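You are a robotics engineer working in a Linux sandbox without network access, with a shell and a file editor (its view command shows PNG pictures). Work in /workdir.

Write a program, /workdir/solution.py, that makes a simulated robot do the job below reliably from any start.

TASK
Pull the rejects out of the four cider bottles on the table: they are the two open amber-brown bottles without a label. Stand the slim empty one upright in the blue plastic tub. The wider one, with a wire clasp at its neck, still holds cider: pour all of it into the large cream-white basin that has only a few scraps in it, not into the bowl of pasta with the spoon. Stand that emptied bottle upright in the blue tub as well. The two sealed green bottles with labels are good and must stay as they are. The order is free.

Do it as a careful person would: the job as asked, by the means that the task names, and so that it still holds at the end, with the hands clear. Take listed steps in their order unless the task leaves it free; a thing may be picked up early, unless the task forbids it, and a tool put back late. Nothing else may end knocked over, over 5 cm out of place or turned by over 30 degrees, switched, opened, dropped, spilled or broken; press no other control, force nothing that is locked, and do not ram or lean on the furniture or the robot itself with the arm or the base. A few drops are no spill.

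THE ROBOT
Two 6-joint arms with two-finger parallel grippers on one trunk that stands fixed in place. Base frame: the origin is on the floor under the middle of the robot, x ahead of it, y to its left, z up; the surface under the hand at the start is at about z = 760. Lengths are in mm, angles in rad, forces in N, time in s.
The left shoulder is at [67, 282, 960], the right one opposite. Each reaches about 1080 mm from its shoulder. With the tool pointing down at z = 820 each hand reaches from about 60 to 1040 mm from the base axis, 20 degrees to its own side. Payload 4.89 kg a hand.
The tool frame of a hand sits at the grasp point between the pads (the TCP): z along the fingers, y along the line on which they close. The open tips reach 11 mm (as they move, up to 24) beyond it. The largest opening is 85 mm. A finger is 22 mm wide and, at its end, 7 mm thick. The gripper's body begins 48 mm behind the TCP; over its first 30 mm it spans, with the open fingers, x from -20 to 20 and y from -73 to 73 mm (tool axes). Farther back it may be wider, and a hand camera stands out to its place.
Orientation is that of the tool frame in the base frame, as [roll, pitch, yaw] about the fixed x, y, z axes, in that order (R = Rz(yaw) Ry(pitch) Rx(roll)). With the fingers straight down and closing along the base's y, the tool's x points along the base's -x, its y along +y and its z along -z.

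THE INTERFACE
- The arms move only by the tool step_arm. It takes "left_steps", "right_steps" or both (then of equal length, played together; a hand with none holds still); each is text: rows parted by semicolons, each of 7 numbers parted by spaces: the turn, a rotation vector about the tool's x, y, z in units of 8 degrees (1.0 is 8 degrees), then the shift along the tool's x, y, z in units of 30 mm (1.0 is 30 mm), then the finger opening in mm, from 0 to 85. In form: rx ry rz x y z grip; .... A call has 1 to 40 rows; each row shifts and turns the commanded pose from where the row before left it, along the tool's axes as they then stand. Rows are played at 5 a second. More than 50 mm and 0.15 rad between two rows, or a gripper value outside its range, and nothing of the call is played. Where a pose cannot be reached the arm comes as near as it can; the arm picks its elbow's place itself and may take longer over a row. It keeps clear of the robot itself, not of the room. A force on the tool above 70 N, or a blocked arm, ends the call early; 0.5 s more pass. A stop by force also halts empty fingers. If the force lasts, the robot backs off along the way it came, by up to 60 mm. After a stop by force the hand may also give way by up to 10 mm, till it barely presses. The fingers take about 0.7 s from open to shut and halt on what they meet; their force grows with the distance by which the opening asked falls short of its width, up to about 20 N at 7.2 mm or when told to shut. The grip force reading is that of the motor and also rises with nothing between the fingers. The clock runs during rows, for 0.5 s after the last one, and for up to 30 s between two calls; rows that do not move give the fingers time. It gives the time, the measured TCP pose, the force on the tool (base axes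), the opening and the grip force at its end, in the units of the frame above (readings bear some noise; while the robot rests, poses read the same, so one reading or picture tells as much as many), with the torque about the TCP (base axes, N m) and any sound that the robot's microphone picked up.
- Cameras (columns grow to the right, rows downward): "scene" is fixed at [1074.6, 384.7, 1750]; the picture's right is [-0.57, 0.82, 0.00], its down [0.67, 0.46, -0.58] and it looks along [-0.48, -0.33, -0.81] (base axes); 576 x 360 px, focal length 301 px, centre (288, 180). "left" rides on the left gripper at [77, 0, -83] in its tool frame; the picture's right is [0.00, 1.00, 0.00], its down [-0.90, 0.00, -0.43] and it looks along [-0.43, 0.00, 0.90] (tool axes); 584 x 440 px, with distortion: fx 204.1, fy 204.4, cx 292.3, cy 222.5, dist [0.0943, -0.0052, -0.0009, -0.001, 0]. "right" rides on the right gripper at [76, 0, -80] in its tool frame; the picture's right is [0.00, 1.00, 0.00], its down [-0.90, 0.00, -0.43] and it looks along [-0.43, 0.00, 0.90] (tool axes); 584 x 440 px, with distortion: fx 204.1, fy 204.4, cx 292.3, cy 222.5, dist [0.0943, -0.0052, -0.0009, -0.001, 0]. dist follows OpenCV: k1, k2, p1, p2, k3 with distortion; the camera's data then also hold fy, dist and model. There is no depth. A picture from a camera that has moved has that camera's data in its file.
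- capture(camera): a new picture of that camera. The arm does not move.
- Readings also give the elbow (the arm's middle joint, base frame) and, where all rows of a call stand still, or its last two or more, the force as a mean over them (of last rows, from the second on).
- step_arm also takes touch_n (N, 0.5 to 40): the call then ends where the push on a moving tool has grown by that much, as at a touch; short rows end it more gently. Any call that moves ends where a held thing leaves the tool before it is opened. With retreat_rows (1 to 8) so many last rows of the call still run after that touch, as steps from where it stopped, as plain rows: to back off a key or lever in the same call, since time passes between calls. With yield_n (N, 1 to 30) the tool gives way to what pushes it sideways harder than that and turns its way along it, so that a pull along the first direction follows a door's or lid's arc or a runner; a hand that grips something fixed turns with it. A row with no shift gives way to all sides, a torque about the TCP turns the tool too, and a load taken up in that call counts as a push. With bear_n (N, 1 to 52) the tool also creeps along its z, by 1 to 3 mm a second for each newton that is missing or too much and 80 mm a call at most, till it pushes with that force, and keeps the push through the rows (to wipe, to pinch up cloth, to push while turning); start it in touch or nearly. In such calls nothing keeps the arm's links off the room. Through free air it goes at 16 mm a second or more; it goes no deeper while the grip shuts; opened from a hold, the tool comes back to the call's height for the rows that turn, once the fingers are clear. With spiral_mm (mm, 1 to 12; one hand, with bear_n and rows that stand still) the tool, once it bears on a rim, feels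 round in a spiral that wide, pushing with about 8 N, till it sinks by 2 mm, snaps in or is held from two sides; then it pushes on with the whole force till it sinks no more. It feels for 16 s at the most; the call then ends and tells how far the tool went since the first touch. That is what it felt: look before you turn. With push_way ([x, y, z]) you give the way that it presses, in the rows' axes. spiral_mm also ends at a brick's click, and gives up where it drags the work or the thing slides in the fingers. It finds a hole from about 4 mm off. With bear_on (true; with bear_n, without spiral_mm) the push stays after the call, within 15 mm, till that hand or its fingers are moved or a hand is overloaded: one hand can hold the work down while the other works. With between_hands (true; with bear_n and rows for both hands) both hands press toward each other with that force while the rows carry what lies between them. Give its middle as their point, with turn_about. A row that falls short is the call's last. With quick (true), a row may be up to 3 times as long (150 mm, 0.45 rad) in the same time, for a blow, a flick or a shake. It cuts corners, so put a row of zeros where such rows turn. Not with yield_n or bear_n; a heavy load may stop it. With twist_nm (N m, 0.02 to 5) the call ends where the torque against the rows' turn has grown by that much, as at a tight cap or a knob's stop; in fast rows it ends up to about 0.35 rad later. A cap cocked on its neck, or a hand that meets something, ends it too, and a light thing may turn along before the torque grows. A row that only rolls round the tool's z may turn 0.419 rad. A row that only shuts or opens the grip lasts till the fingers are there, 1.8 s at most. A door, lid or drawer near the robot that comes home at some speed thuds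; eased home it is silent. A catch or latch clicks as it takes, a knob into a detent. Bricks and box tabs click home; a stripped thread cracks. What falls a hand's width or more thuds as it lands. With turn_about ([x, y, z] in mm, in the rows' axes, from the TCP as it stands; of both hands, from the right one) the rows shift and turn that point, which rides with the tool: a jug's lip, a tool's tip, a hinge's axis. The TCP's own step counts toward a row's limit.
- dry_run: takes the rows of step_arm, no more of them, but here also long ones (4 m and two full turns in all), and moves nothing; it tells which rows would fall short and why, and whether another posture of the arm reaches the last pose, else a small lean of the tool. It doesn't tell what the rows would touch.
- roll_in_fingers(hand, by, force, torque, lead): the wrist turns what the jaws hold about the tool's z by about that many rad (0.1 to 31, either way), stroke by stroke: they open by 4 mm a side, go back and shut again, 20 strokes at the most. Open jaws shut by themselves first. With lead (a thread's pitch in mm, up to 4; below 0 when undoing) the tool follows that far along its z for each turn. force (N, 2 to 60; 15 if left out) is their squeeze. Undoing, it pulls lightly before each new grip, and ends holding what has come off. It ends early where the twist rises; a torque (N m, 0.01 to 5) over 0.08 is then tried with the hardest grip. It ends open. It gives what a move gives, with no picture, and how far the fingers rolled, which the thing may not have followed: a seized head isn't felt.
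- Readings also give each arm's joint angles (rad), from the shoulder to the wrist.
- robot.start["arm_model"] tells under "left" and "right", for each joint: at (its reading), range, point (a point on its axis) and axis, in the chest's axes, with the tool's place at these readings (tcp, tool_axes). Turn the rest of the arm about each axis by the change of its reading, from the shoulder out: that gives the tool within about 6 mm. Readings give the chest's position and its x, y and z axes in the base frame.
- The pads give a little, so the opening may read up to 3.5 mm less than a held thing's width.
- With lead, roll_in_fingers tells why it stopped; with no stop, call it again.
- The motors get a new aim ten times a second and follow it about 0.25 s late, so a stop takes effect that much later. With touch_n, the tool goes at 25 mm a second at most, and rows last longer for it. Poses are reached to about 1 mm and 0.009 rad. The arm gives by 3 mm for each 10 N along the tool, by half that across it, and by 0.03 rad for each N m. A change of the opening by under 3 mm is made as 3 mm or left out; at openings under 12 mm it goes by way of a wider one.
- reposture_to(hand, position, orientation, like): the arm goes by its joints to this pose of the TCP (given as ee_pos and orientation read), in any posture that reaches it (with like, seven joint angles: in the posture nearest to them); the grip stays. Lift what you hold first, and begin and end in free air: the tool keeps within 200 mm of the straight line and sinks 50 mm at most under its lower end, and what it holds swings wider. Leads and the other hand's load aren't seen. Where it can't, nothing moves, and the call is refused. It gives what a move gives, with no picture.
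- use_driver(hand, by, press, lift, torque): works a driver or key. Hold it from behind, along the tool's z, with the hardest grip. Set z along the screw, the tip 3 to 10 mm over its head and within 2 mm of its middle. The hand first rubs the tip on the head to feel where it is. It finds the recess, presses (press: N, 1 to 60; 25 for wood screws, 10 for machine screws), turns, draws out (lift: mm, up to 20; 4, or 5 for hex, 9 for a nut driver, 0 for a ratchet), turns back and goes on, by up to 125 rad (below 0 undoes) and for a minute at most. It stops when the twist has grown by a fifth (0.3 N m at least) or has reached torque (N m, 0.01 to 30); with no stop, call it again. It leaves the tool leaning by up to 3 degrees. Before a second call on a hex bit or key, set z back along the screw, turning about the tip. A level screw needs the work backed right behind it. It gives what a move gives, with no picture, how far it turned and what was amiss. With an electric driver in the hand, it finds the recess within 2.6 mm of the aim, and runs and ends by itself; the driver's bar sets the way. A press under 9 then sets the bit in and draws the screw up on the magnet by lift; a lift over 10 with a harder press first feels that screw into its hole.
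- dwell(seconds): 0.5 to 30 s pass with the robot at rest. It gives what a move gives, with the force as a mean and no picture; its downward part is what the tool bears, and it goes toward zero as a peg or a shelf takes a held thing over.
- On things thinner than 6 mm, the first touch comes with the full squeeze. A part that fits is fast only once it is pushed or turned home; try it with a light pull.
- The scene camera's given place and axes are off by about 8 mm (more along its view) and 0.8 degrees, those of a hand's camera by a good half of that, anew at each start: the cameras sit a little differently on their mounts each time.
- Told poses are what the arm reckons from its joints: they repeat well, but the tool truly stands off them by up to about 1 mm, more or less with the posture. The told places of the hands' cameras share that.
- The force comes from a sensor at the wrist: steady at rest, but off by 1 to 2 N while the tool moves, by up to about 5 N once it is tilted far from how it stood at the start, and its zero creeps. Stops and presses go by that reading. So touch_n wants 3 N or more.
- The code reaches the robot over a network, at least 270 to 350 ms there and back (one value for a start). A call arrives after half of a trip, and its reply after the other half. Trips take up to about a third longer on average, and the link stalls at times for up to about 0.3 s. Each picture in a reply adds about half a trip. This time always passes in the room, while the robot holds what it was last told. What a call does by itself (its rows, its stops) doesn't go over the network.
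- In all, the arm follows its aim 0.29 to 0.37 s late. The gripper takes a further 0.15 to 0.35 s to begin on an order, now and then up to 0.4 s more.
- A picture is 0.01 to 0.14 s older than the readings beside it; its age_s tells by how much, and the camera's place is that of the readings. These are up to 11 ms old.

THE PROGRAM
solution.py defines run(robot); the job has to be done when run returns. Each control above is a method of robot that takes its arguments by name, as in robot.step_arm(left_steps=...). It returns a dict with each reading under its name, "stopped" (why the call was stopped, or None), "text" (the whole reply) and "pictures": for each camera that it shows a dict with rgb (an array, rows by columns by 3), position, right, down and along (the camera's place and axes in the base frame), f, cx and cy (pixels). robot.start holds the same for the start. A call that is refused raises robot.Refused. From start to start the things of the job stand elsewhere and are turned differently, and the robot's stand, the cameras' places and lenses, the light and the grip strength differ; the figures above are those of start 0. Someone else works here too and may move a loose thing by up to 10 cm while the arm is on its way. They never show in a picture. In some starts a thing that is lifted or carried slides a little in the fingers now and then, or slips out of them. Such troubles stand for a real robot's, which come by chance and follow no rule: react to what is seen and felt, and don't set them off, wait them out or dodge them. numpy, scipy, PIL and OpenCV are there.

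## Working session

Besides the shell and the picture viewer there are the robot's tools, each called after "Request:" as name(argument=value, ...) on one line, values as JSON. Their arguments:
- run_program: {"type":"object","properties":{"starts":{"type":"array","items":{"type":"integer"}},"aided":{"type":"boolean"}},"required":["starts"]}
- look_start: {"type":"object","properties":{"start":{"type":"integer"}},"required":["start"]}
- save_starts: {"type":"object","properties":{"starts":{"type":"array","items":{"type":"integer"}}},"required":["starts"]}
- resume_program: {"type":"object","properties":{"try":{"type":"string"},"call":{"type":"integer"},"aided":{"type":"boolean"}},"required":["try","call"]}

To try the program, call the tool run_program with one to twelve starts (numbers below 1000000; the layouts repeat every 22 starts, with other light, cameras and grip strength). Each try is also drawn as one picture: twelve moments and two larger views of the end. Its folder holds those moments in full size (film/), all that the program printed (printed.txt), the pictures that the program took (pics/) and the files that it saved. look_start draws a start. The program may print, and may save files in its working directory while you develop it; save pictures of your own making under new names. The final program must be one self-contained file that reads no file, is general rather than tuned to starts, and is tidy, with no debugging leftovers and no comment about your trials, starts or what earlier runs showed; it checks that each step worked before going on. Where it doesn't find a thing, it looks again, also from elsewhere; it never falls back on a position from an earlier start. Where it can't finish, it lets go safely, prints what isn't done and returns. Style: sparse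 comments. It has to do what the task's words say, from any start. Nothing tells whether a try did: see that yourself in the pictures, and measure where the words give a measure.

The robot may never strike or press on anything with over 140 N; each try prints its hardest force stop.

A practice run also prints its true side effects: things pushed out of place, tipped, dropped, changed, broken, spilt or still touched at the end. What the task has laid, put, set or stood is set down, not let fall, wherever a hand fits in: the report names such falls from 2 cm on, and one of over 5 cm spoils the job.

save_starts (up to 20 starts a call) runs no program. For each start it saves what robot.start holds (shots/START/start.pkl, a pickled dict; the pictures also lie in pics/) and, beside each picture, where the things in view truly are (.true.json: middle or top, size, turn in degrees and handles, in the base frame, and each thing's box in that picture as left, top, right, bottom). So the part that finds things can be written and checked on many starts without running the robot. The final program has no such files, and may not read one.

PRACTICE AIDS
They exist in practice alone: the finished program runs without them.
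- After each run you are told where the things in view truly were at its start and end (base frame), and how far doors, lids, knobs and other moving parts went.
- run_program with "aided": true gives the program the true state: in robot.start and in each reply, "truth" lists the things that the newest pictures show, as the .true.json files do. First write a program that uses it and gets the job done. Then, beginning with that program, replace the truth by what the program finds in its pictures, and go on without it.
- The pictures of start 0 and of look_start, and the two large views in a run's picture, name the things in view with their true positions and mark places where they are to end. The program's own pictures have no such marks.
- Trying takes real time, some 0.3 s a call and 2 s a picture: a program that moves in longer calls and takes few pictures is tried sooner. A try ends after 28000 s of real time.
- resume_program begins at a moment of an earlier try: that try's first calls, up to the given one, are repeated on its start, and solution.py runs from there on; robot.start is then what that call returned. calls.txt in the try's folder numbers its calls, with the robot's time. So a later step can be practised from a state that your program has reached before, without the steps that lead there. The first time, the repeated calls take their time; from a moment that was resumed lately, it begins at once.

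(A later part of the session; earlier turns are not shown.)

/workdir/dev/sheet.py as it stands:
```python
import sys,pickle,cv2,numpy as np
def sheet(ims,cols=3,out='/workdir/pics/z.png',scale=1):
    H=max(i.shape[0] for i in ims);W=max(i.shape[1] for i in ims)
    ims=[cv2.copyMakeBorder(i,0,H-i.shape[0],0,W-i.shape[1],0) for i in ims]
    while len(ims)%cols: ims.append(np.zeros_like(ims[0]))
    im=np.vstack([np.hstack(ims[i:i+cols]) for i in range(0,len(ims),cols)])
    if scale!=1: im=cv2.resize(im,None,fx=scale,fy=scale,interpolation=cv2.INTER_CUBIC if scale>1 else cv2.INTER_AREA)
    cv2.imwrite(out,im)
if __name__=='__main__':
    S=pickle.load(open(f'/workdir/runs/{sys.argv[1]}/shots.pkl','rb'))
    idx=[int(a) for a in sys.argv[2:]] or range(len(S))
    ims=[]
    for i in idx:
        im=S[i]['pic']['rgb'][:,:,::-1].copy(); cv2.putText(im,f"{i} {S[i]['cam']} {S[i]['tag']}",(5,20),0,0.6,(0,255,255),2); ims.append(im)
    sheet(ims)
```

View /workdir/pics/z.png

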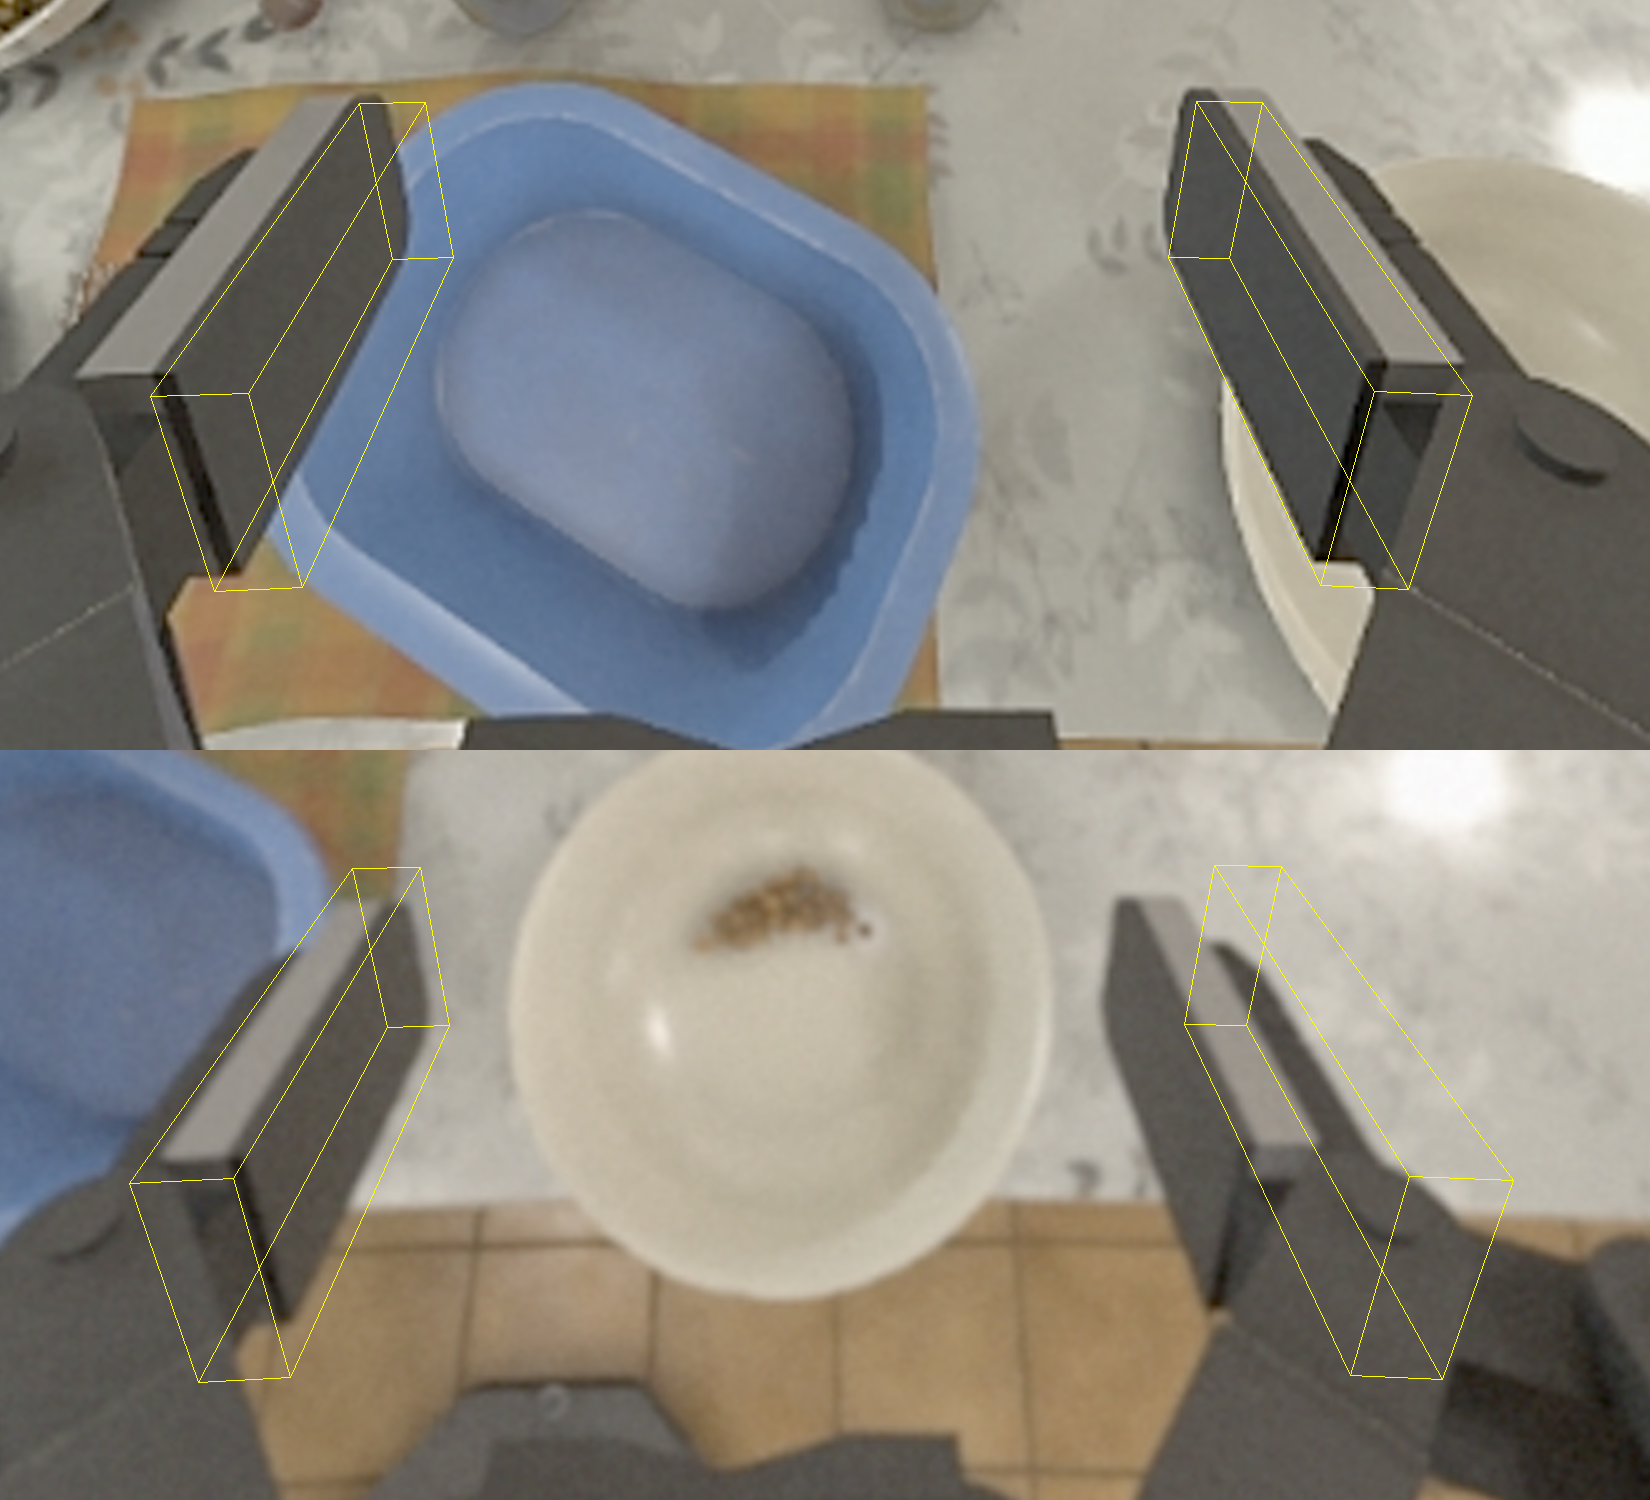

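```bash
cd /workdir/dev && cat > p1.py <<'E'
"""Pour out the clasp bottle and stand both amber bottles in the tub. Lengths in mm, angles in degrees."""
from itertools import product

import cv2
import numpy as np
from scipy.ndimage import map_coordinates
from scipy.optimize import minimize
from scipy.spatial.transform import Rotation

TABLE = 760.
TUB_FLOOR = 766.
TUB_RIM = 852.
OPEN = 85.
UP = np.array([0., 0., 1.])
SIDE = {'left': 1, 'right': -1}

# Outlines of the round things, as (height, radius).
SHAPES = {
    'wide': np.array([(0, 40), (150, 40), (196, 15), (250, 15)], float),
    'slim': np.array([(0, 30), (136, 30), (190, 13), (238, 13)], float),
    'green': np.array([(0, 38), (150, 38), (225, 16), (296, 14.5)], float),
    'basin': np.array([(0, 75), (45, 115), (101, 130)], float),
    'pasta': np.array([(0, 70), (35, 105), (77, 120)], float),
}


def unit(v):
    return v / np.linalg.norm(v, axis=-1, keepdims=True)


def heading(deg):
    a = np.radians(deg)
    return np.stack([np.cos(a), np.sin(a), np.zeros_like(a)], -1)


def bearing(v):
    return np.degrees(np.arctan2(v[1], v[0]))


def turn(axis, deg):
    return Rotation.from_rotvec(np.radians(deg) * axis).as_matrix()


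def aim(yaw, pitch):
    """Tool frame that points along yaw and down by pitch, with its camera on top."""
    y = heading(yaw - 90.)
    z = turn(y, -pitch) @ heading(float(yaw))
    return np.column_stack([np.cross(y, z), y, z])


def tool_pose(reading, hand):
    return (np.array(reading[hand + '_ee_pos'], float),
            Rotation.from_euler('xyz', reading[hand + '_orientation']).as_matrix())


def camera_pose(picture):
    axes = np.column_stack([picture['right'], picture['down'], picture['along']])
    return np.array(picture['position'], float), Rotation.from_matrix(axes).as_matrix()


def sample(image, uv):
    """Bilinear values of an image at pixel positions of any shape."""
    flat = uv.reshape(-1, 2).astype(np.float32)
    padded = np.resize(flat, (-(-len(flat) // 1024), 1024, 2))
    out = cv2.remap(image, padded, None, cv2.INTER_LINEAR, borderMode=cv2.BORDER_REPLICATE)
    return out.reshape(-1, *image.shape[2:])[:len(flat)].reshape(uv.shape[:-1] + image.shape[2:])


def pixels(picture, q):
    """Pixel positions of points given in the camera's axes."""
    k1, k2, p1, p2, k3 = picture.get('dist', np.zeros(5))
    depth = np.maximum(q[..., 2], 1.)
    x, y = np.clip(q[..., 0] / depth, -2, 2), np.clip(q[..., 1] / depth, -2, 2)
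    s = x * x + y * y
    k = 1 + s * (k1 + s * (k2 + s * k3))
    u = picture['f'] * (x * k + 2 * p1 * x * y + p2 * (s + 2 * x * x)) + picture['cx']
    v = picture.get('fy', picture['f']) * (y * k + p1 * (s + 2 * y * y) + 2 * p2 * x * y) + picture['cy']
    return np.stack([u, v], -1) - 0.5


def log_image(picture, blur):
    return np.log(cv2.GaussianBlur(picture['rgb'].astype(np.float32), (0, 0), blur) + 12)


def pad_edges():
    """Points on the open pads' edges in tool axes, a step across each edge, and a weight."""
    edges = []
    for s in (1, -1):
        y = s * OPEN / 2
        edges += [((-11, y, z), (0, -s, 0), 1.) for z in np.linspace(-24, 8, 14)]
        edges += [((x, y, 11), (0, -s, 0), 1.) for x in np.linspace(-8, 8, 8)]
        edges += [((11, y + s * d, 11), (1, 0, 0), 2.) for d in np.linspace(1.5, 5.5, 4)]
        edges += [((11, y + s * 7.2, z), (0, s, 0), .5) for z in np.linspace(-22, 9, 10)]
    return [np.array(column, float) for column in zip(*edges)]


class Mount:
    """Where a hand's camera truly sits, found from the open finger pads in its pictures."""

    def __init__(self, reading, hand):
        p, R = tool_pose(reading, hand)
        c, C = camera_pose(reading['pictures'][hand])
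        self.told = R.T @ (c - p), R.T @ C
        self.fix = np.zeros(4)

    def true(self, fix=None):
        fix = self.fix if fix is None else fix
        return self.told[0] + self.told[1] @ fix[:3], self.told[1] @ turn(UP, fix[3])

    def calibrate(self, pictures):
        points, across, weight = pad_edges()

        def fit(fixes, images, gap):
            c, C = map(np.array, zip(*[self.true(fix) for fix in fixes]))
            inner, outer = (pixels(pictures[0], (points + s * gap * across - c[:, None]) @ C) for s in (-1, 1))
            steps = [np.tanh((sample(im, outer) - sample(im, inner)).mean(-1) / .5) for im in images]
            return np.mean(steps, 0) @ weight / weight.sum()

        coarse = [log_image(p, 1.5) for p in pictures]
        shifts = np.arange(-14, 14.1, 1.75)
        grid = np.array(list(product(shifts, shifts, shifts, [0.])))
        fix = grid[np.argmax(fit(grid, coarse, 1.2))]
        for images, gap in ((coarse, 1.), ([log_image(p, .8) for p in pictures], .45)):
            fix = climb(lambda x: fit([x], images, gap)[0], fix, [gap, gap, 2 * gap, .5])
        self.fix = fix


def climb(score, x, step):
    simplex = np.vstack([x, x + np.diag(step)])
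    options = dict(initial_simplex=simplex, xatol=.03, fatol=1e-4)
    return minimize(lambda x: -score(x), x, method='Nelder-Mead', options=options).x

E
cat > t_mount.py <<'E'
exec(open('p1.py').read())
import pickle,time
from sheet import sheet
st=pickle.load(open('../shots/0/start.pkl','rb'))
S=pickle.load(open('../runs/005_start0/shots.pkl','rb'))
for h,sets in (('left',[[0],[2],[3],[4],[7],[8],[0,2,3,4]]),('right',[[1],[15],[1,15]])):
    m=Mount(st,h); m.calibrate([st['pictures'][h]]); print(h,m.fix.round(2))
    for I in sets:
        t=time.time(); m.calibrate([S[i]['pic'] for i in I]); print(I,m.fix.round(2),round(time.time()-t,2))
ims=[]
for s in range(1,13):
    st=pickle.load(open(f'../shots/{s}/start.pkl','rb')); h='left' if s%2 else 'right'
    m=Mount(st,h); pic=st['pictures'][h]; m.calibrate([pic]); print(s,m.fix.round(2))
    k=2.3; lo=np.array([165,235.])
    im=cv2.warpAffine(pic['rgb'][:,:,::-1],np.array([[k,0,-lo[0]*k],[0,k,-lo[1]*k]]),(590,320),flags=cv2.INTER_CUBIC); im=(255*(im/255.)**.6).astype(np.uint8)
    c,C=m.true()
    for q in (pixels(pic,(pad_edges()[0]-c)@C)-lo)*k: cv2.circle(im,tuple(q.round().astype(int)),1,(0,255,255),-1)
    ims.append(im)
sheet(ims,3)
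E
python3 t_mount.py
```

```text
left [2.43 3.75 8.36 0.18]
[0] [3.7  5.95 3.96 1.38] 0.27
[2] [2.76 5.13 5.18 0.57] 0.26
[3] [3.1  6.81 5.28 1.64] 0.27
[4] [ 0.51  2.05 -1.54  0.54] 0.25
[7] [2.44 2.89 3.91 0.96] 0.25
[8] [2.58 5.35 4.96 0.28] 0.25
[0, 2, 3, 4] [2.6  5.43 4.95 0.31] 0.39
right [ 4.98 -5.35 -5.86  0.13]
[1] [  5.38  -3.57 -10.93   0.17] 0.18
[15] [  5.31  -3.16 -10.79  -0.03] 0.19
[1, 15] [  5.41  -3.44 -10.89   0.2 ] 0.22
1 [-3.24 -3.77 -7.87  0.44]
2 [-4.32  4.54 10.85  0.24]
3 [-0.94 -3.55  4.1   0.94]
4 [-4.09  0.73  6.78 -0.28]
5 [ 3.22 -0.38  2.6   0.35]
6 [-3.04 -0.26  3.33  1.39]
7 [-0.29 -2.62 -9.99  0.18]
8 [ 1.85  0.19  0.1  -0.18]
9 [ 2.73  1.35  5.95 -0.37]
10 [ 1.5  -6.73 -6.35 -0.3 ]
11 [-3.94  3.77  4.04 -0.  ]
12 [ 1.5  -1.21 -1.59 -0.37]
```

View /workdir/pics/z.png

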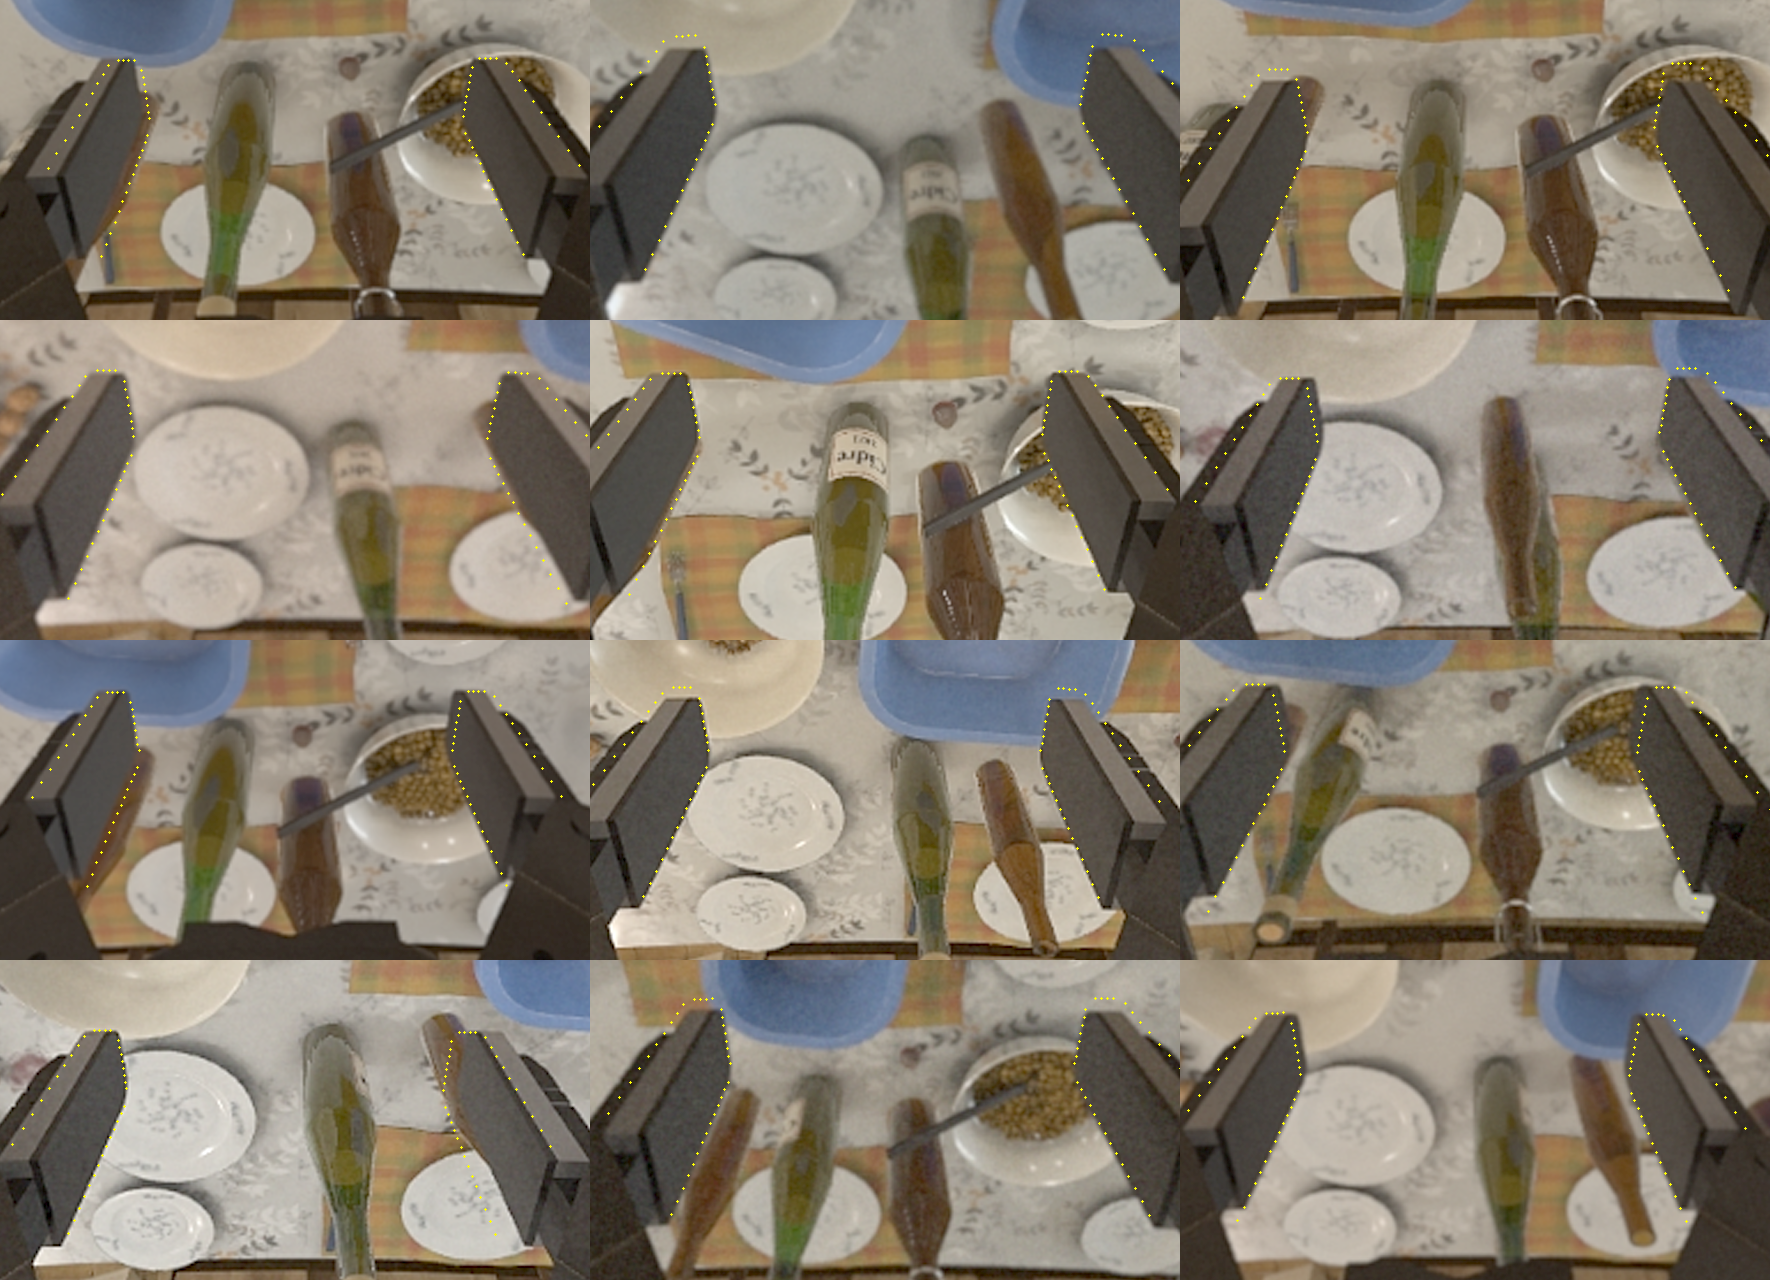

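```bash
cd /workdir/dev && cat > t_mount2.py <<'E'
exec(open('p1.py').read())
import pickle,time
from sheet import sheet
par=np.array([9.7,-9.7,11.,-11.,11.,7.2,19.5,-26.,10.])
def pad_edges():
    xt,xb,zt,xl,xu,th,xp,zr,yp=par
    edges = []
    for s in (1, -1):
        y = s * OPEN / 2
        edges += [((xb+(xl-xb)*t, y, zt+(zr-zt)*t), (0, -s, 0), 1.) for t in np.linspace(.08, .92, 12)]
        edges += [((x, y, zt), (0, -s, 0), 1.) for x in np.linspace(-7, 7, 8)]
        edges += [((xt, y + s * d, zt), (1, 0, 0), 2.) for d in np.linspace(1.5, 5.5, 4)]
        edges += [((xt+(xu-xt)*t, y + s * th, zt+(zr-zt)*t), (0, s, 0), .5) for t in np.linspace(.05, .4, 6)]
        edges += [((xp, s*d, -48), (1, 0, 0), 1.) for d in np.linspace(yp, yp+5, 5)]
    return [np.array(column, float) for column in zip(*edges)]
D=[]
for s in range(40):
    st=pickle.load(open(f'../shots/{s}/start.pkl','rb'))
    for h in ('left','right'): D.append((Mount(st,h),st['pictures'][h],log_image(st['pictures'][h],.8),log_image(st['pictures'][h],1.5)))
def sc(d,gap=.45,k=2):
    m,pic=d[:2]; im=d[k]; P,A,w=pad_edges(); c,C=m.true()
    i,o=(pixels(pic,(P+s*gap*A-c)@C) for s in(-1,1))
    return np.tanh((sample(im,o)-sample(im,i)).mean(-1)/.5)@w/w.sum()
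S=pickle.load(open('../runs/005_start0/shots.pkl','rb'))
par[6]=float(__import__('sys').argv[1])
for it in range(5):
    for d in D: d[0].calibrate([d[1]])
    q=np.array([sc(d) for d in D]); good=[d for d,v in zip(D,q) if v>np.percentile(q,30)]
    fx=np.array([d[0].fix for d in good]); tl=np.array([d[0].told[1]@d[0].fix[:3] for d in good])
    print(it,par.round(2),'score',q.mean().round(3),'mean',fx.mean(0).round(2),'sd',fx.std(0).round(2),'tool',tl.mean(0).round(2))
    free=[0,1,3,4,5,6]
    def f(x,gap,k):
        par[free]=x; return np.mean([sc(d,gap,k) for d in good])
    if it<2: par[free]=climb(lambda x:f(x,1.2,3),par[free].copy(),[1]*6)
    par[free]=climb(lambda x:f(x,.45,2),par[free].copy(),[.5]*6)
ims=[]
for d in D[2:26:2][:6]+D[3:26:2][:6]:
    m,pic=d[:2]
    k=2.3; lo=np.array([165,235.])
    im=cv2.warpAffine(pic['rgb'][:,:,::-1],np.array([[k,0,-lo[0]*k],[0,k,-lo[1]*k]]),(590,420),flags=cv2.INTER_CUBIC); im=(255*(im/255.)**.6).astype(np.uint8)
    c,C=m.true()
    for q in (pixels(pic,(pad_edges()[0]-c)@C)-lo)*k: cv2.circle(im,tuple(q.round().astype(int)),1,(0,255,255),-1)
    ims.append(im)
sheet(ims,3)
E
python3 t_mount2.py 23.5
```

```text
0 [  9.7  -9.7  11.  -11.   11.    7.2  23.5 -26.   10. ] score 0.476 mean [-0.21 -1.04  1.64 -0.19] sd [3.15 3.11 5.75 0.71] tool [ 0.24 -0.21  1.93]
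1 [  9.62  -9.96  11.   -10.15  18.89   7.25  23.47 -26.    10.  ] score 0.511 mean [-0.41 -0.87  2.44 -0.1 ] sd [3.26 3.   5.16 0.55] tool [-0.26 -0.41  2.58]
2 [  9.62  -9.81  11.    -9.89  18.76   7.31  23.35 -26.    10.  ] score 0.514 mean [-0.4  -0.81  2.39 -0.09] sd [3.23 2.9  5.24 0.54] tool [-0.3  -0.4   2.51]
3 [  9.62  -9.7   11.    -9.74  18.87   7.35  23.31 -26.    10.  ] score 0.514 mean [-0.41 -0.85  2.04 -0.07] sd [3.26 2.94 5.43 0.57] tool [-0.11 -0.41  2.21]
4 [  9.62  -9.7   11.    -9.74  18.87   7.35  23.31 -26.    10.  ] score 0.514 mean [-0.41 -0.85  2.04 -0.07] sd [3.26 2.94 5.43 0.57] tool [-0.11 -0.41  2.21]
```

View /workdir/pics/z.png

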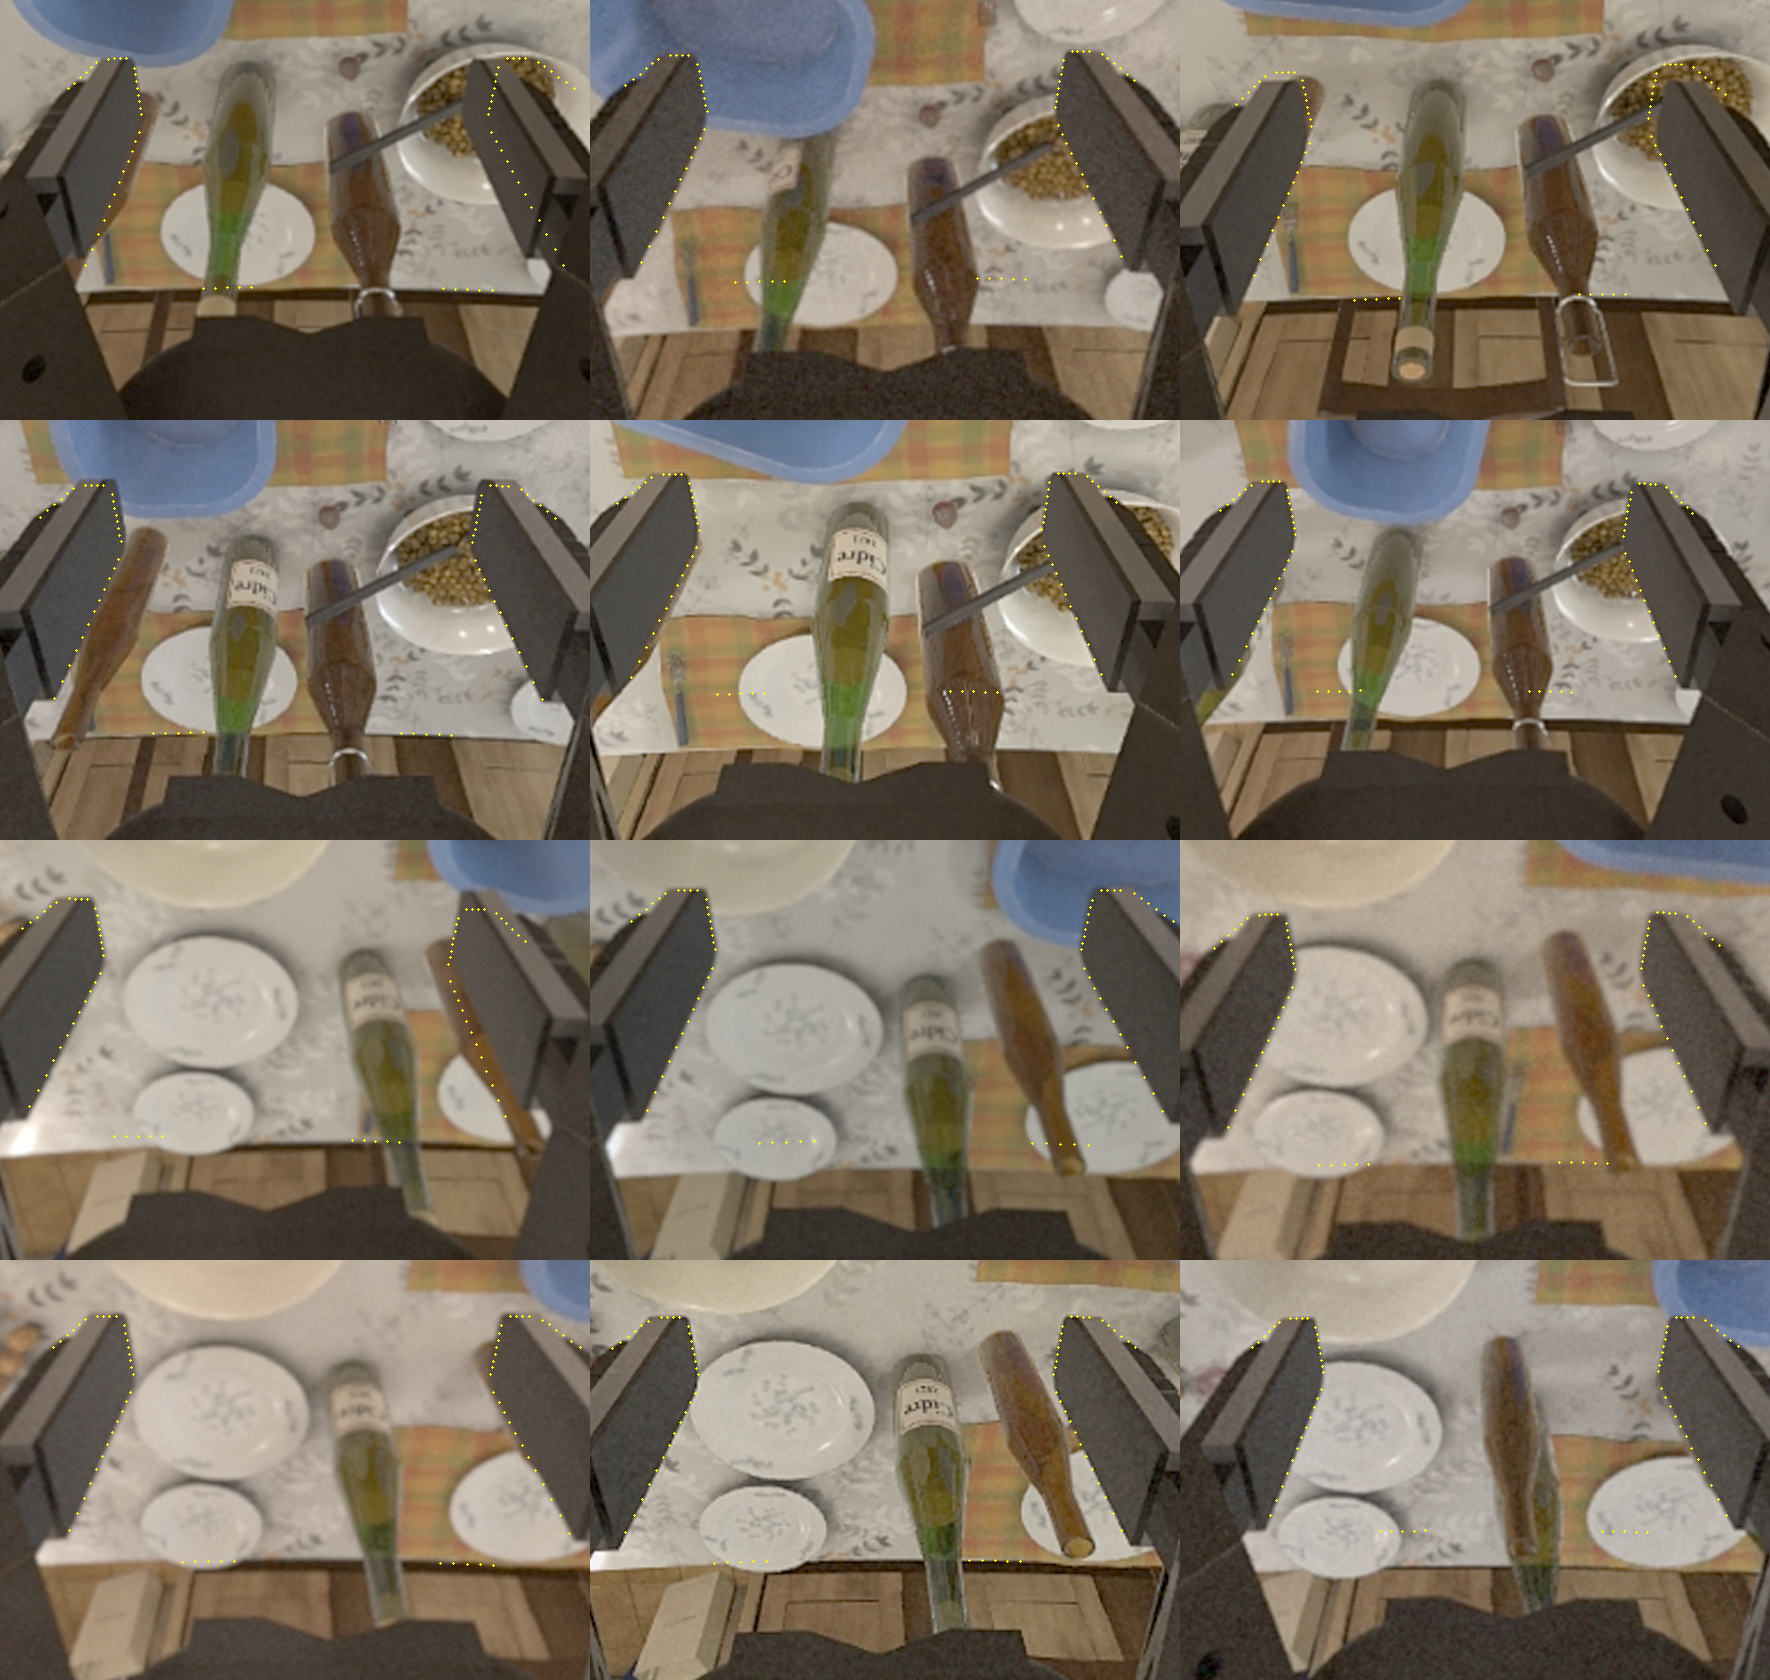

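```bash
cd /workdir/dev && python3 - <<'E'
s=open('p1.py').read()
s=s.replace("steps = [np.tanh((sample(im, outer) - sample(im, inner)).mean(-1) / .5) for im in images]","steps = [np.tanh((sample(im, outer) - sample(im, inner)) / .5) for im in images]")
s=s.replace("coarse = [log_image(p, 1.5) for p in pictures]","coarse = [log_image(p, 1.5).max(-1) for p in pictures]").replace("[log_image(p, .8) for p in pictures]","[log_image(p, .8).max(-1) for p in pictures]")
open('p1.py','w').write(s)
E
cat > t_mount2.py <<'E'
exec(open('p1.py').read())
import pickle,time
from sheet import sheet
par=np.array([9.7,-9.7,11.,-10.5,11.,7.2,19.5,-26.,-55.,20.]); WP=0
def pad_edges():
    xt,xb,zt,xl,xu,th,xp,zr,zp,yp=par
    edges = []
    for s in (1, -1):
        y = s * OPEN / 2
        edges += [((xb+(xl-xb)*t, y, zt+(zr-zt)*t), (0, -s, 0), 1.) for t in np.linspace(.08, .92, 12)]
        edges += [((x, y, zt), (0, -s, 0), 1.) for x in np.linspace(-7, 7, 8)]
        edges += [((xt, y + s * d, zt), (1, 0, 0), 2.) for d in np.linspace(1.5, 5.5, 4)]
        edges += [((xp, s*d, zp), (1, 0, 0), WP) for d in np.linspace(yp-6, yp-1.5, 5)]
    return [np.array(column, float) for column in zip(*edges)]
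D=[]
for s in range(40):
    st=pickle.load(open(f'../shots/{s}/start.pkl','rb'))
    for h in ('left','right'): D.append((Mount(st,h),st['pictures'][h],log_image(st['pictures'][h],.8).max(-1),log_image(st['pictures'][h],1.5).max(-1)))
def sc(d,gap=.45,k=2):
    m,pic=d[:2]; im=d[k]; P,A,w=pad_edges(); c,C=m.true()
    i,o=(pixels(pic,(P+s*gap*A-c)@C) for s in(-1,1))
    return np.tanh((sample(im,o)-sample(im,i))/.5)@w/w.sum()
for d in D: d[0].calibrate([d[1]])
q=np.array([sc(d) for d in D]); good=[d for d,v in zip(D,q) if v>np.percentile(q,45)]
# mean picture of the palm on planes of constant z
ims=[]
for zp in (-44,-48,-52,-56,-60,-64):
    X,Y=np.meshgrid(np.arange(35,0,-.125),np.arange(-35,35,.125),indexing='ij'); P=np.stack([X,Y,0*X+zp],-1)
    acc=np.mean([sample(d[2],pixels(d[1],(P-d[0].true()[0])@d[0].true()[1])) for d in good],0)
    im=cv2.cvtColor(np.clip((acc-3.2)*130,0,255).astype(np.uint8),cv2.COLOR_GRAY2BGR)
    for x in range(0,35,5): cv2.putText(im,str(x),(0,int((35-x)*8)+4),0,.4,(0,255,255)); im[int((35-x)*8)-1,20::10]=(0,255,255)
    for y in range(-30,35,10): im[::10,int((y+35)*8)]=(0,255,255)
    cv2.putText(im,str(zp),(250,20),0,.6,(0,0,255),2); ims.append(im)
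sheet(ims,3)
E
python3 t_mount2.py
```

```text
(no output)
```

View /workdir/pics/z.png

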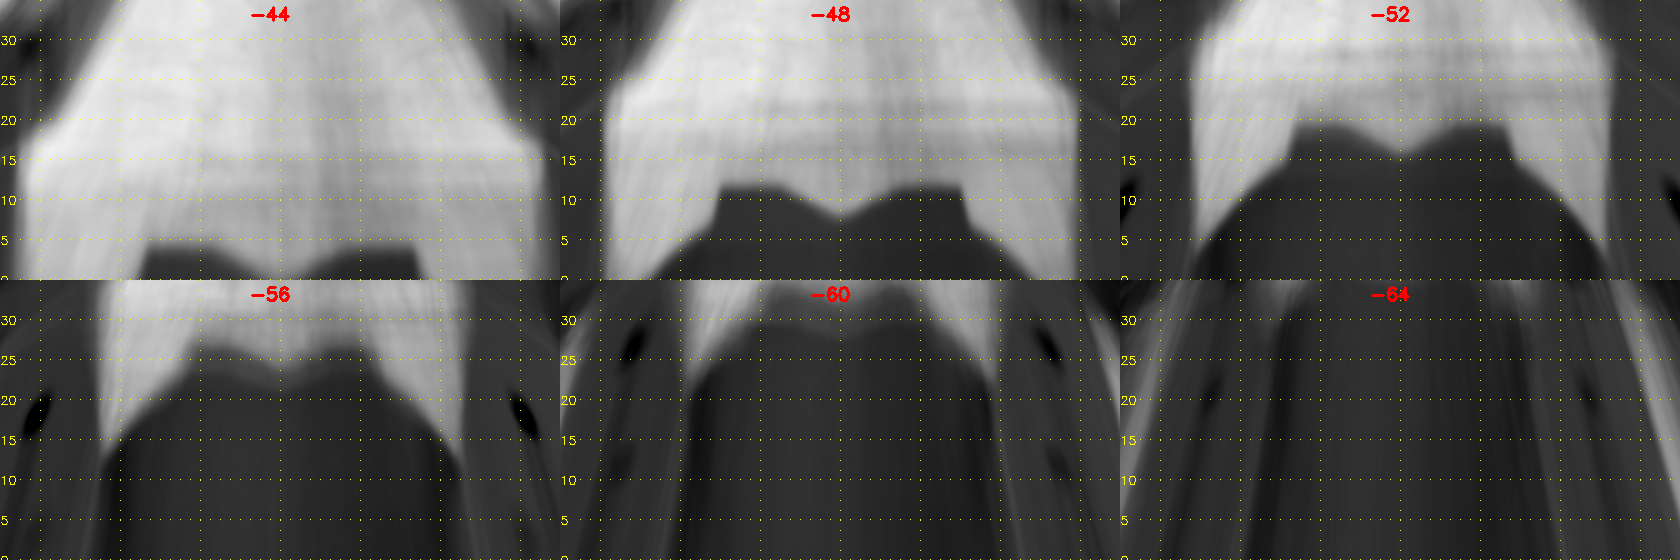

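```bash
cd /workdir/dev && cat > t_mount2.py <<'E'
exec(open('p1.py').read())
import pickle,time
par=np.array([9.7,-9.7,11.,-10.5,11.7,15.6])
def pad_edges():
    xt,xb,zt,xl,xp,yp=par
    edges = []
    for s in (1, -1):
        y = s * OPEN / 2
        edges += [((xb+(xl-xb)*t, y, zt-37*t), (0, -s, 0), 1.) for t in np.linspace(.08, .92, 12)]
        edges += [((x, y, zt), (0, -s, 0), 1.) for x in np.linspace(-7, 7, 8)]
        edges += [((xt, y + s * d, zt), (1, 0, 0), 2.) for d in np.linspace(1.5, 5.5, 4)]
        edges += [((xp, s*d, -48), (1, 0, 0), 1.) for d in np.linspace(8.5,14, 5)]
        edges += [((9.5, s*yp, -48), (0, s, 0), 2.)]
    return [np.array(column, float) for column in zip(*edges)]
D=[]
for s in range(40):
    st=pickle.load(open(f'../shots/{s}/start.pkl','rb'))
    for h in ('left','right'): D.append((Mount(st,h),st['pictures'][h],log_image(st['pictures'][h],.8).max(-1)))
def sc(d,gap=.45,k=2):
    m,pic=d[:2]; im=d[k]; P,A,w=pad_edges(); c,C=m.true()
    i,o=(pixels(pic,(P+s*gap*A-c)@C) for s in(-1,1))
    return np.tanh((sample(im,o)-sample(im,i))/.5)@w/w.sum()
for it in range(5):
    for d in D: d[0].calibrate([d[1]])
    q=np.array([sc(d) for d in D]); good=[d for d,v in zip(D,q) if v>np.percentile(q,25)]
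    fx=np.array([d[0].fix for d in good]); tl=np.array([d[0].told[1]@d[0].fix[:3] for d in good])
    print(it,par.round(2),'score',q.mean().round(3),'mean',fx.mean(0).round(2),'sd',fx.std(0).round(2),'tool',tl.mean(0).round(2))
    free=[0,1,3,4,5]
    def f(x,gap,k):
        par[free]=x; return np.mean([sc(d,gap,k) for d in good])
    par[free]=climb(lambda x:f(x,.45,2),par[free].copy(),[.5]*5)
st=pickle.load(open('../shots/0/start.pkl','rb'))
S=pickle.load(open('../runs/005_start0/shots.pkl','rb'))
for h,sets in (('left',[[0],[2],[3],[4],[7],[8],[0,2,3,4]]),('right',[[1],[15],[1,15]])):
    m=Mount(st,h); m.calibrate([st['pictures'][h]]); print(h,m.fix.round(2))
    for I in sets:
        t=time.time(); m.calibrate([S[i]['pic'] for i in I]); print(I,m.fix.round(2),round(time.time()-t,2))
E
python3 t_mount2.py
```

```text
0 [  9.7  -9.7  11.  -10.5  11.7  15.6] score 0.658 mean [ 0.02 -0.52  1.13  0.08] sd [2.71 2.67 5.6  0.29] tool [-0.01  0.02  1.24]
1 [ 9.54 -9.76 11.   -9.83 11.74 15.61] score 0.666 mean [-0.   -0.48  1.21  0.06] sd [2.71 2.68 5.49 0.3 ] tool [-0.09 -0.    1.3 ]
2 [ 9.54 -9.76 11.   -9.83 11.74 15.61] score 0.666 mean [-0.   -0.48  1.21  0.06] sd [2.71 2.68 5.49 0.3 ] tool [-0.09 -0.    1.3 ]
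3 [ 9.54 -9.76 11.   -9.83 11.74 15.61] score 0.666 mean [-0.   -0.48  1.21  0.06] sd [2.71 2.68 5.49 0.3 ] tool [-0.09 -0.    1.3 ]
4 [ 9.54 -9.76 11.   -9.83 11.74 15.61] score 0.666 mean [-0.   -0.48  1.21  0.06] sd [2.71 2.68 5.49 0.3 ] tool [-0.09 -0.    1.3 ]
left [2.59 4.1  4.47 0.18]
[0] [2.63 3.95 4.27 0.26] 0.34
[2] [2.66 3.9  4.28 0.38] 0.26
[3] [2.5  3.77 4.06 0.12] 0.14
[4] [2.82 3.77 4.13 0.56] 0.14
[7] [2.54 4.03 4.34 0.23] 0.15
[8] [2.54 4.03 4.44 0.28] 0.14
[0, 2, 3, 4] [2.7  3.9  4.25 0.39] 0.25
right [  5.71  -5.24 -11.94   0.39]
[1] [  5.47  -5.45 -12.18   0.24] 0.14
[15] [  5.53  -5.27 -11.81   0.23] 0.14
[1, 15] [  5.46  -5.47 -12.18   0.23] 0.18
```

```bash
cd /workdir/dev && python3 - <<'E'
s=open('p1.py').read()
a=s.index("def pad_edges");b=s.index("class Mount")
s=s[:a]+'''def gripper_edges():
    """Points on the outline of the open pads and the palm in tool axes, a step outward, and a weight."""
    edges = []
    for s in (1, -1):
        y = s * OPEN / 2
        edges += [((-9.8, y, z), (0, -s, 0), 1.) for z in np.linspace(-23, 8, 12)]
        edges += [((x, y, 11), (0, -s, 0), 1.) for x in np.linspace(-7, 7, 8)]
        edges += [((9.6, y + s * d, 11), (1, 0, 0), 2.) for d in np.linspace(1.5, 5.5, 4)]
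        edges += [((11.7, s * d, -48), (1, 0, 0), 1.) for d in np.linspace(8.5, 14, 5)]
        edges += [((9.5, s * 15.6, -48), (0, s, 0), 2.)]
    return [np.array(column, float) for column in zip(*edges)]


'''+s[b:]
s=s.replace("= pad_edges()","= gripper_edges()").replace("""        shifts = np.arange(-14, 14.1, 1.75)
        grid = np.array(list(product(shifts, shifts, shifts, [0.])))""","""        shifts = np.arange(-12, 12.1, 1.2)
        grid = np.array(list(product(shifts, shifts, 1.7 * shifts, [0.])))""")
s+='''
class View:
    """One picture of a hand's camera."""

    def __init__(self, picture, mount, opening):
        self.picture, self.mount, self.opening = picture, mount, opening
        self.sharp = log_image(picture, .8)
        self.place()

    def place(self):
        c, C = camera_pose(self.picture)
        self.centre = c + C @ self.mount.fix[:3]
        self.axes = C @ turn(UP, self.mount.fix[3])

    def project(self, points):
        return pixels(self.picture, (points - self.centre) @ self.axes)

'''
open('p1.py','w').write(s)
E
cat > prof2.py <<'E'
exec(open('p1.py').read())
import pickle
from sheet import sheet
st=pickle.load(open('../shots/0/start.pkl','rb'))
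S=pickle.load(open('../runs/005_start0/shots.pkl','rb'))
M={h:Mount(st,h) for h in SIDE}
M['left'].calibrate([S[i]['pic'] for i in (0,2,3,4)]);M['right'].calibrate([S[i]['pic'] for i in (1,15)])
V={i:View(s['pic'],M[s['cam']],85) for i,s in enumerate(S) if s['cam']!='scene'}
def sil(c,xy,prof,h,off=0):
    r=np.interp(h,*prof.T); dr=(np.interp(h+2,*prof.T)-np.interp(h-2,*prof.T))/4; r=r+off*np.hypot(1,dr)
    v=c[:2]-xy; D=np.linalg.norm(v); e=v/D; n=np.array([-e[1],e[0]])
    cs=np.clip((r+dr*(c[2]-760-h))/D,-1,1); sn=np.sqrt(1-cs**2)
    return np.vstack([np.column_stack([xy+np.outer(r*cs,e)+s*np.outer(r*sn,n),h+760]) for s in (1,-1)])
def ring(xy,r,z): a=np.linspace(0,6.28,24); return np.column_stack([xy[0]+r*np.cos(a),xy[1]+r*np.sin(a),z+0*a])
def view(i,xy,prof):
    v=V[i]; xy=np.array(xy,float); prof=np.array(prof,float)
    pts=np.vstack([sil(v.centre,xy,prof,np.arange(0,prof[-1,0],5.)),ring(xy,prof[-1][1],760+prof[-1][0])]); uv=v.project(pts)
    lo=uv.min(0)-12; hi=uv.max(0)+12; k=min(560/(hi-lo)[1],300/(hi-lo)[0])
    im=cv2.warpAffine(v.picture['rgb'][:,:,::-1],np.array([[k,0,-lo[0]*k],[0,k,-lo[1]*k]]),(300,560),flags=cv2.INTER_CUBIC); im=(255*(im/255.)**.7).astype(np.uint8)
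    for q in (uv-lo)*k: cv2.circle(im,(int(q[0]+.5),int(q[1]+.5)),1,(0,255,255),-1)
    return im
def ortho(i,xy,z,half=170,k=1.75):
    X,Y=np.meshgrid(np.arange(half,-half,-1/k),np.arange(half,-half,-1/k),indexing='ij')
    im=sample(V[i].picture['rgb'][:,:,::-1].copy(),V[i].project(np.stack([X+xy[0],Y+xy[1],0*X+z],-1))).copy()
    return im,lambda P:((half-(P[:,1::-1]-np.array(xy)[::-1]))*k)
def rrect(a,b,r,xy,yaw):
    t=np.radians(np.arange(0,360,10)+5); P=np.column_stack([np.sign(np.cos(t))*(a-r)+r*np.cos(t),np.sign(np.sin(t))*(b-r)+r*np.sin(t),0*t])
    return P@turn(UP,yaw).T+[*xy,0]
if __name__=='__main__':
    PF=[(0,40),(150,40),(196,15),(250,15)]; PE=[(0,30),(134,30),(190,13),(238,13)]; PG=[(0,38),(150,38),(225,16),(296,14.5)]
    F=(944,337)
    top=[view(6,F,PF),view(7,F,PF),view(9,F,PF),view(5,(913,71),PE),view(5,(847,201),PG),view(2,(847,201),PG)]
    bot=[]
    for i,xy,z,c in ((2,(619,110),766,rrect(112,76,48,(619,110),61)),(2,(619,110),852,rrect(150,110,75,(619,110),61)),(1,(588,-270),861,ring((588,-270),130,0))):
        im,f=ortho(i,xy,z,k=600/340)
        for q in f(c): cv2.circle(im,(int(q[0]+.5),int(q[1]+.5)),1,(0,255,255),-1)
        bot.append(im[:600,:600])
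    cv2.imwrite('../pics/z.png',np.vstack([np.hstack(top),np.hstack(bot)]))
    def tri(obs):
        A=np.zeros((3,3));b=np.zeros(3)
        for i,uv in obs:
            v=V[i];p=v.picture;K=np.array([[p['f'],0,p['cx']],[0,p['fy'],p['cy']],[0,0,1]])
            n=cv2.undistortPoints(np.array([[uv]],float),K,p['dist'])[0,0]; d=unit(v.axes@[*n,1]); Q=np.eye(3)-np.outer(d,d); A+=Q;b+=Q@v.centre
        return np.linalg.solve(A,b).round()
    print('spoon end top',tri([(5,(323,285)),(6,(333,275)),(7,(334,331))]))
    print('flower',tri([(0,(77,88)),(5,(3,175))]))
E
python3 prof2.py
```

```text
spoon end top [888. 295. 881.]
flower [1002.  745.  993.]
```

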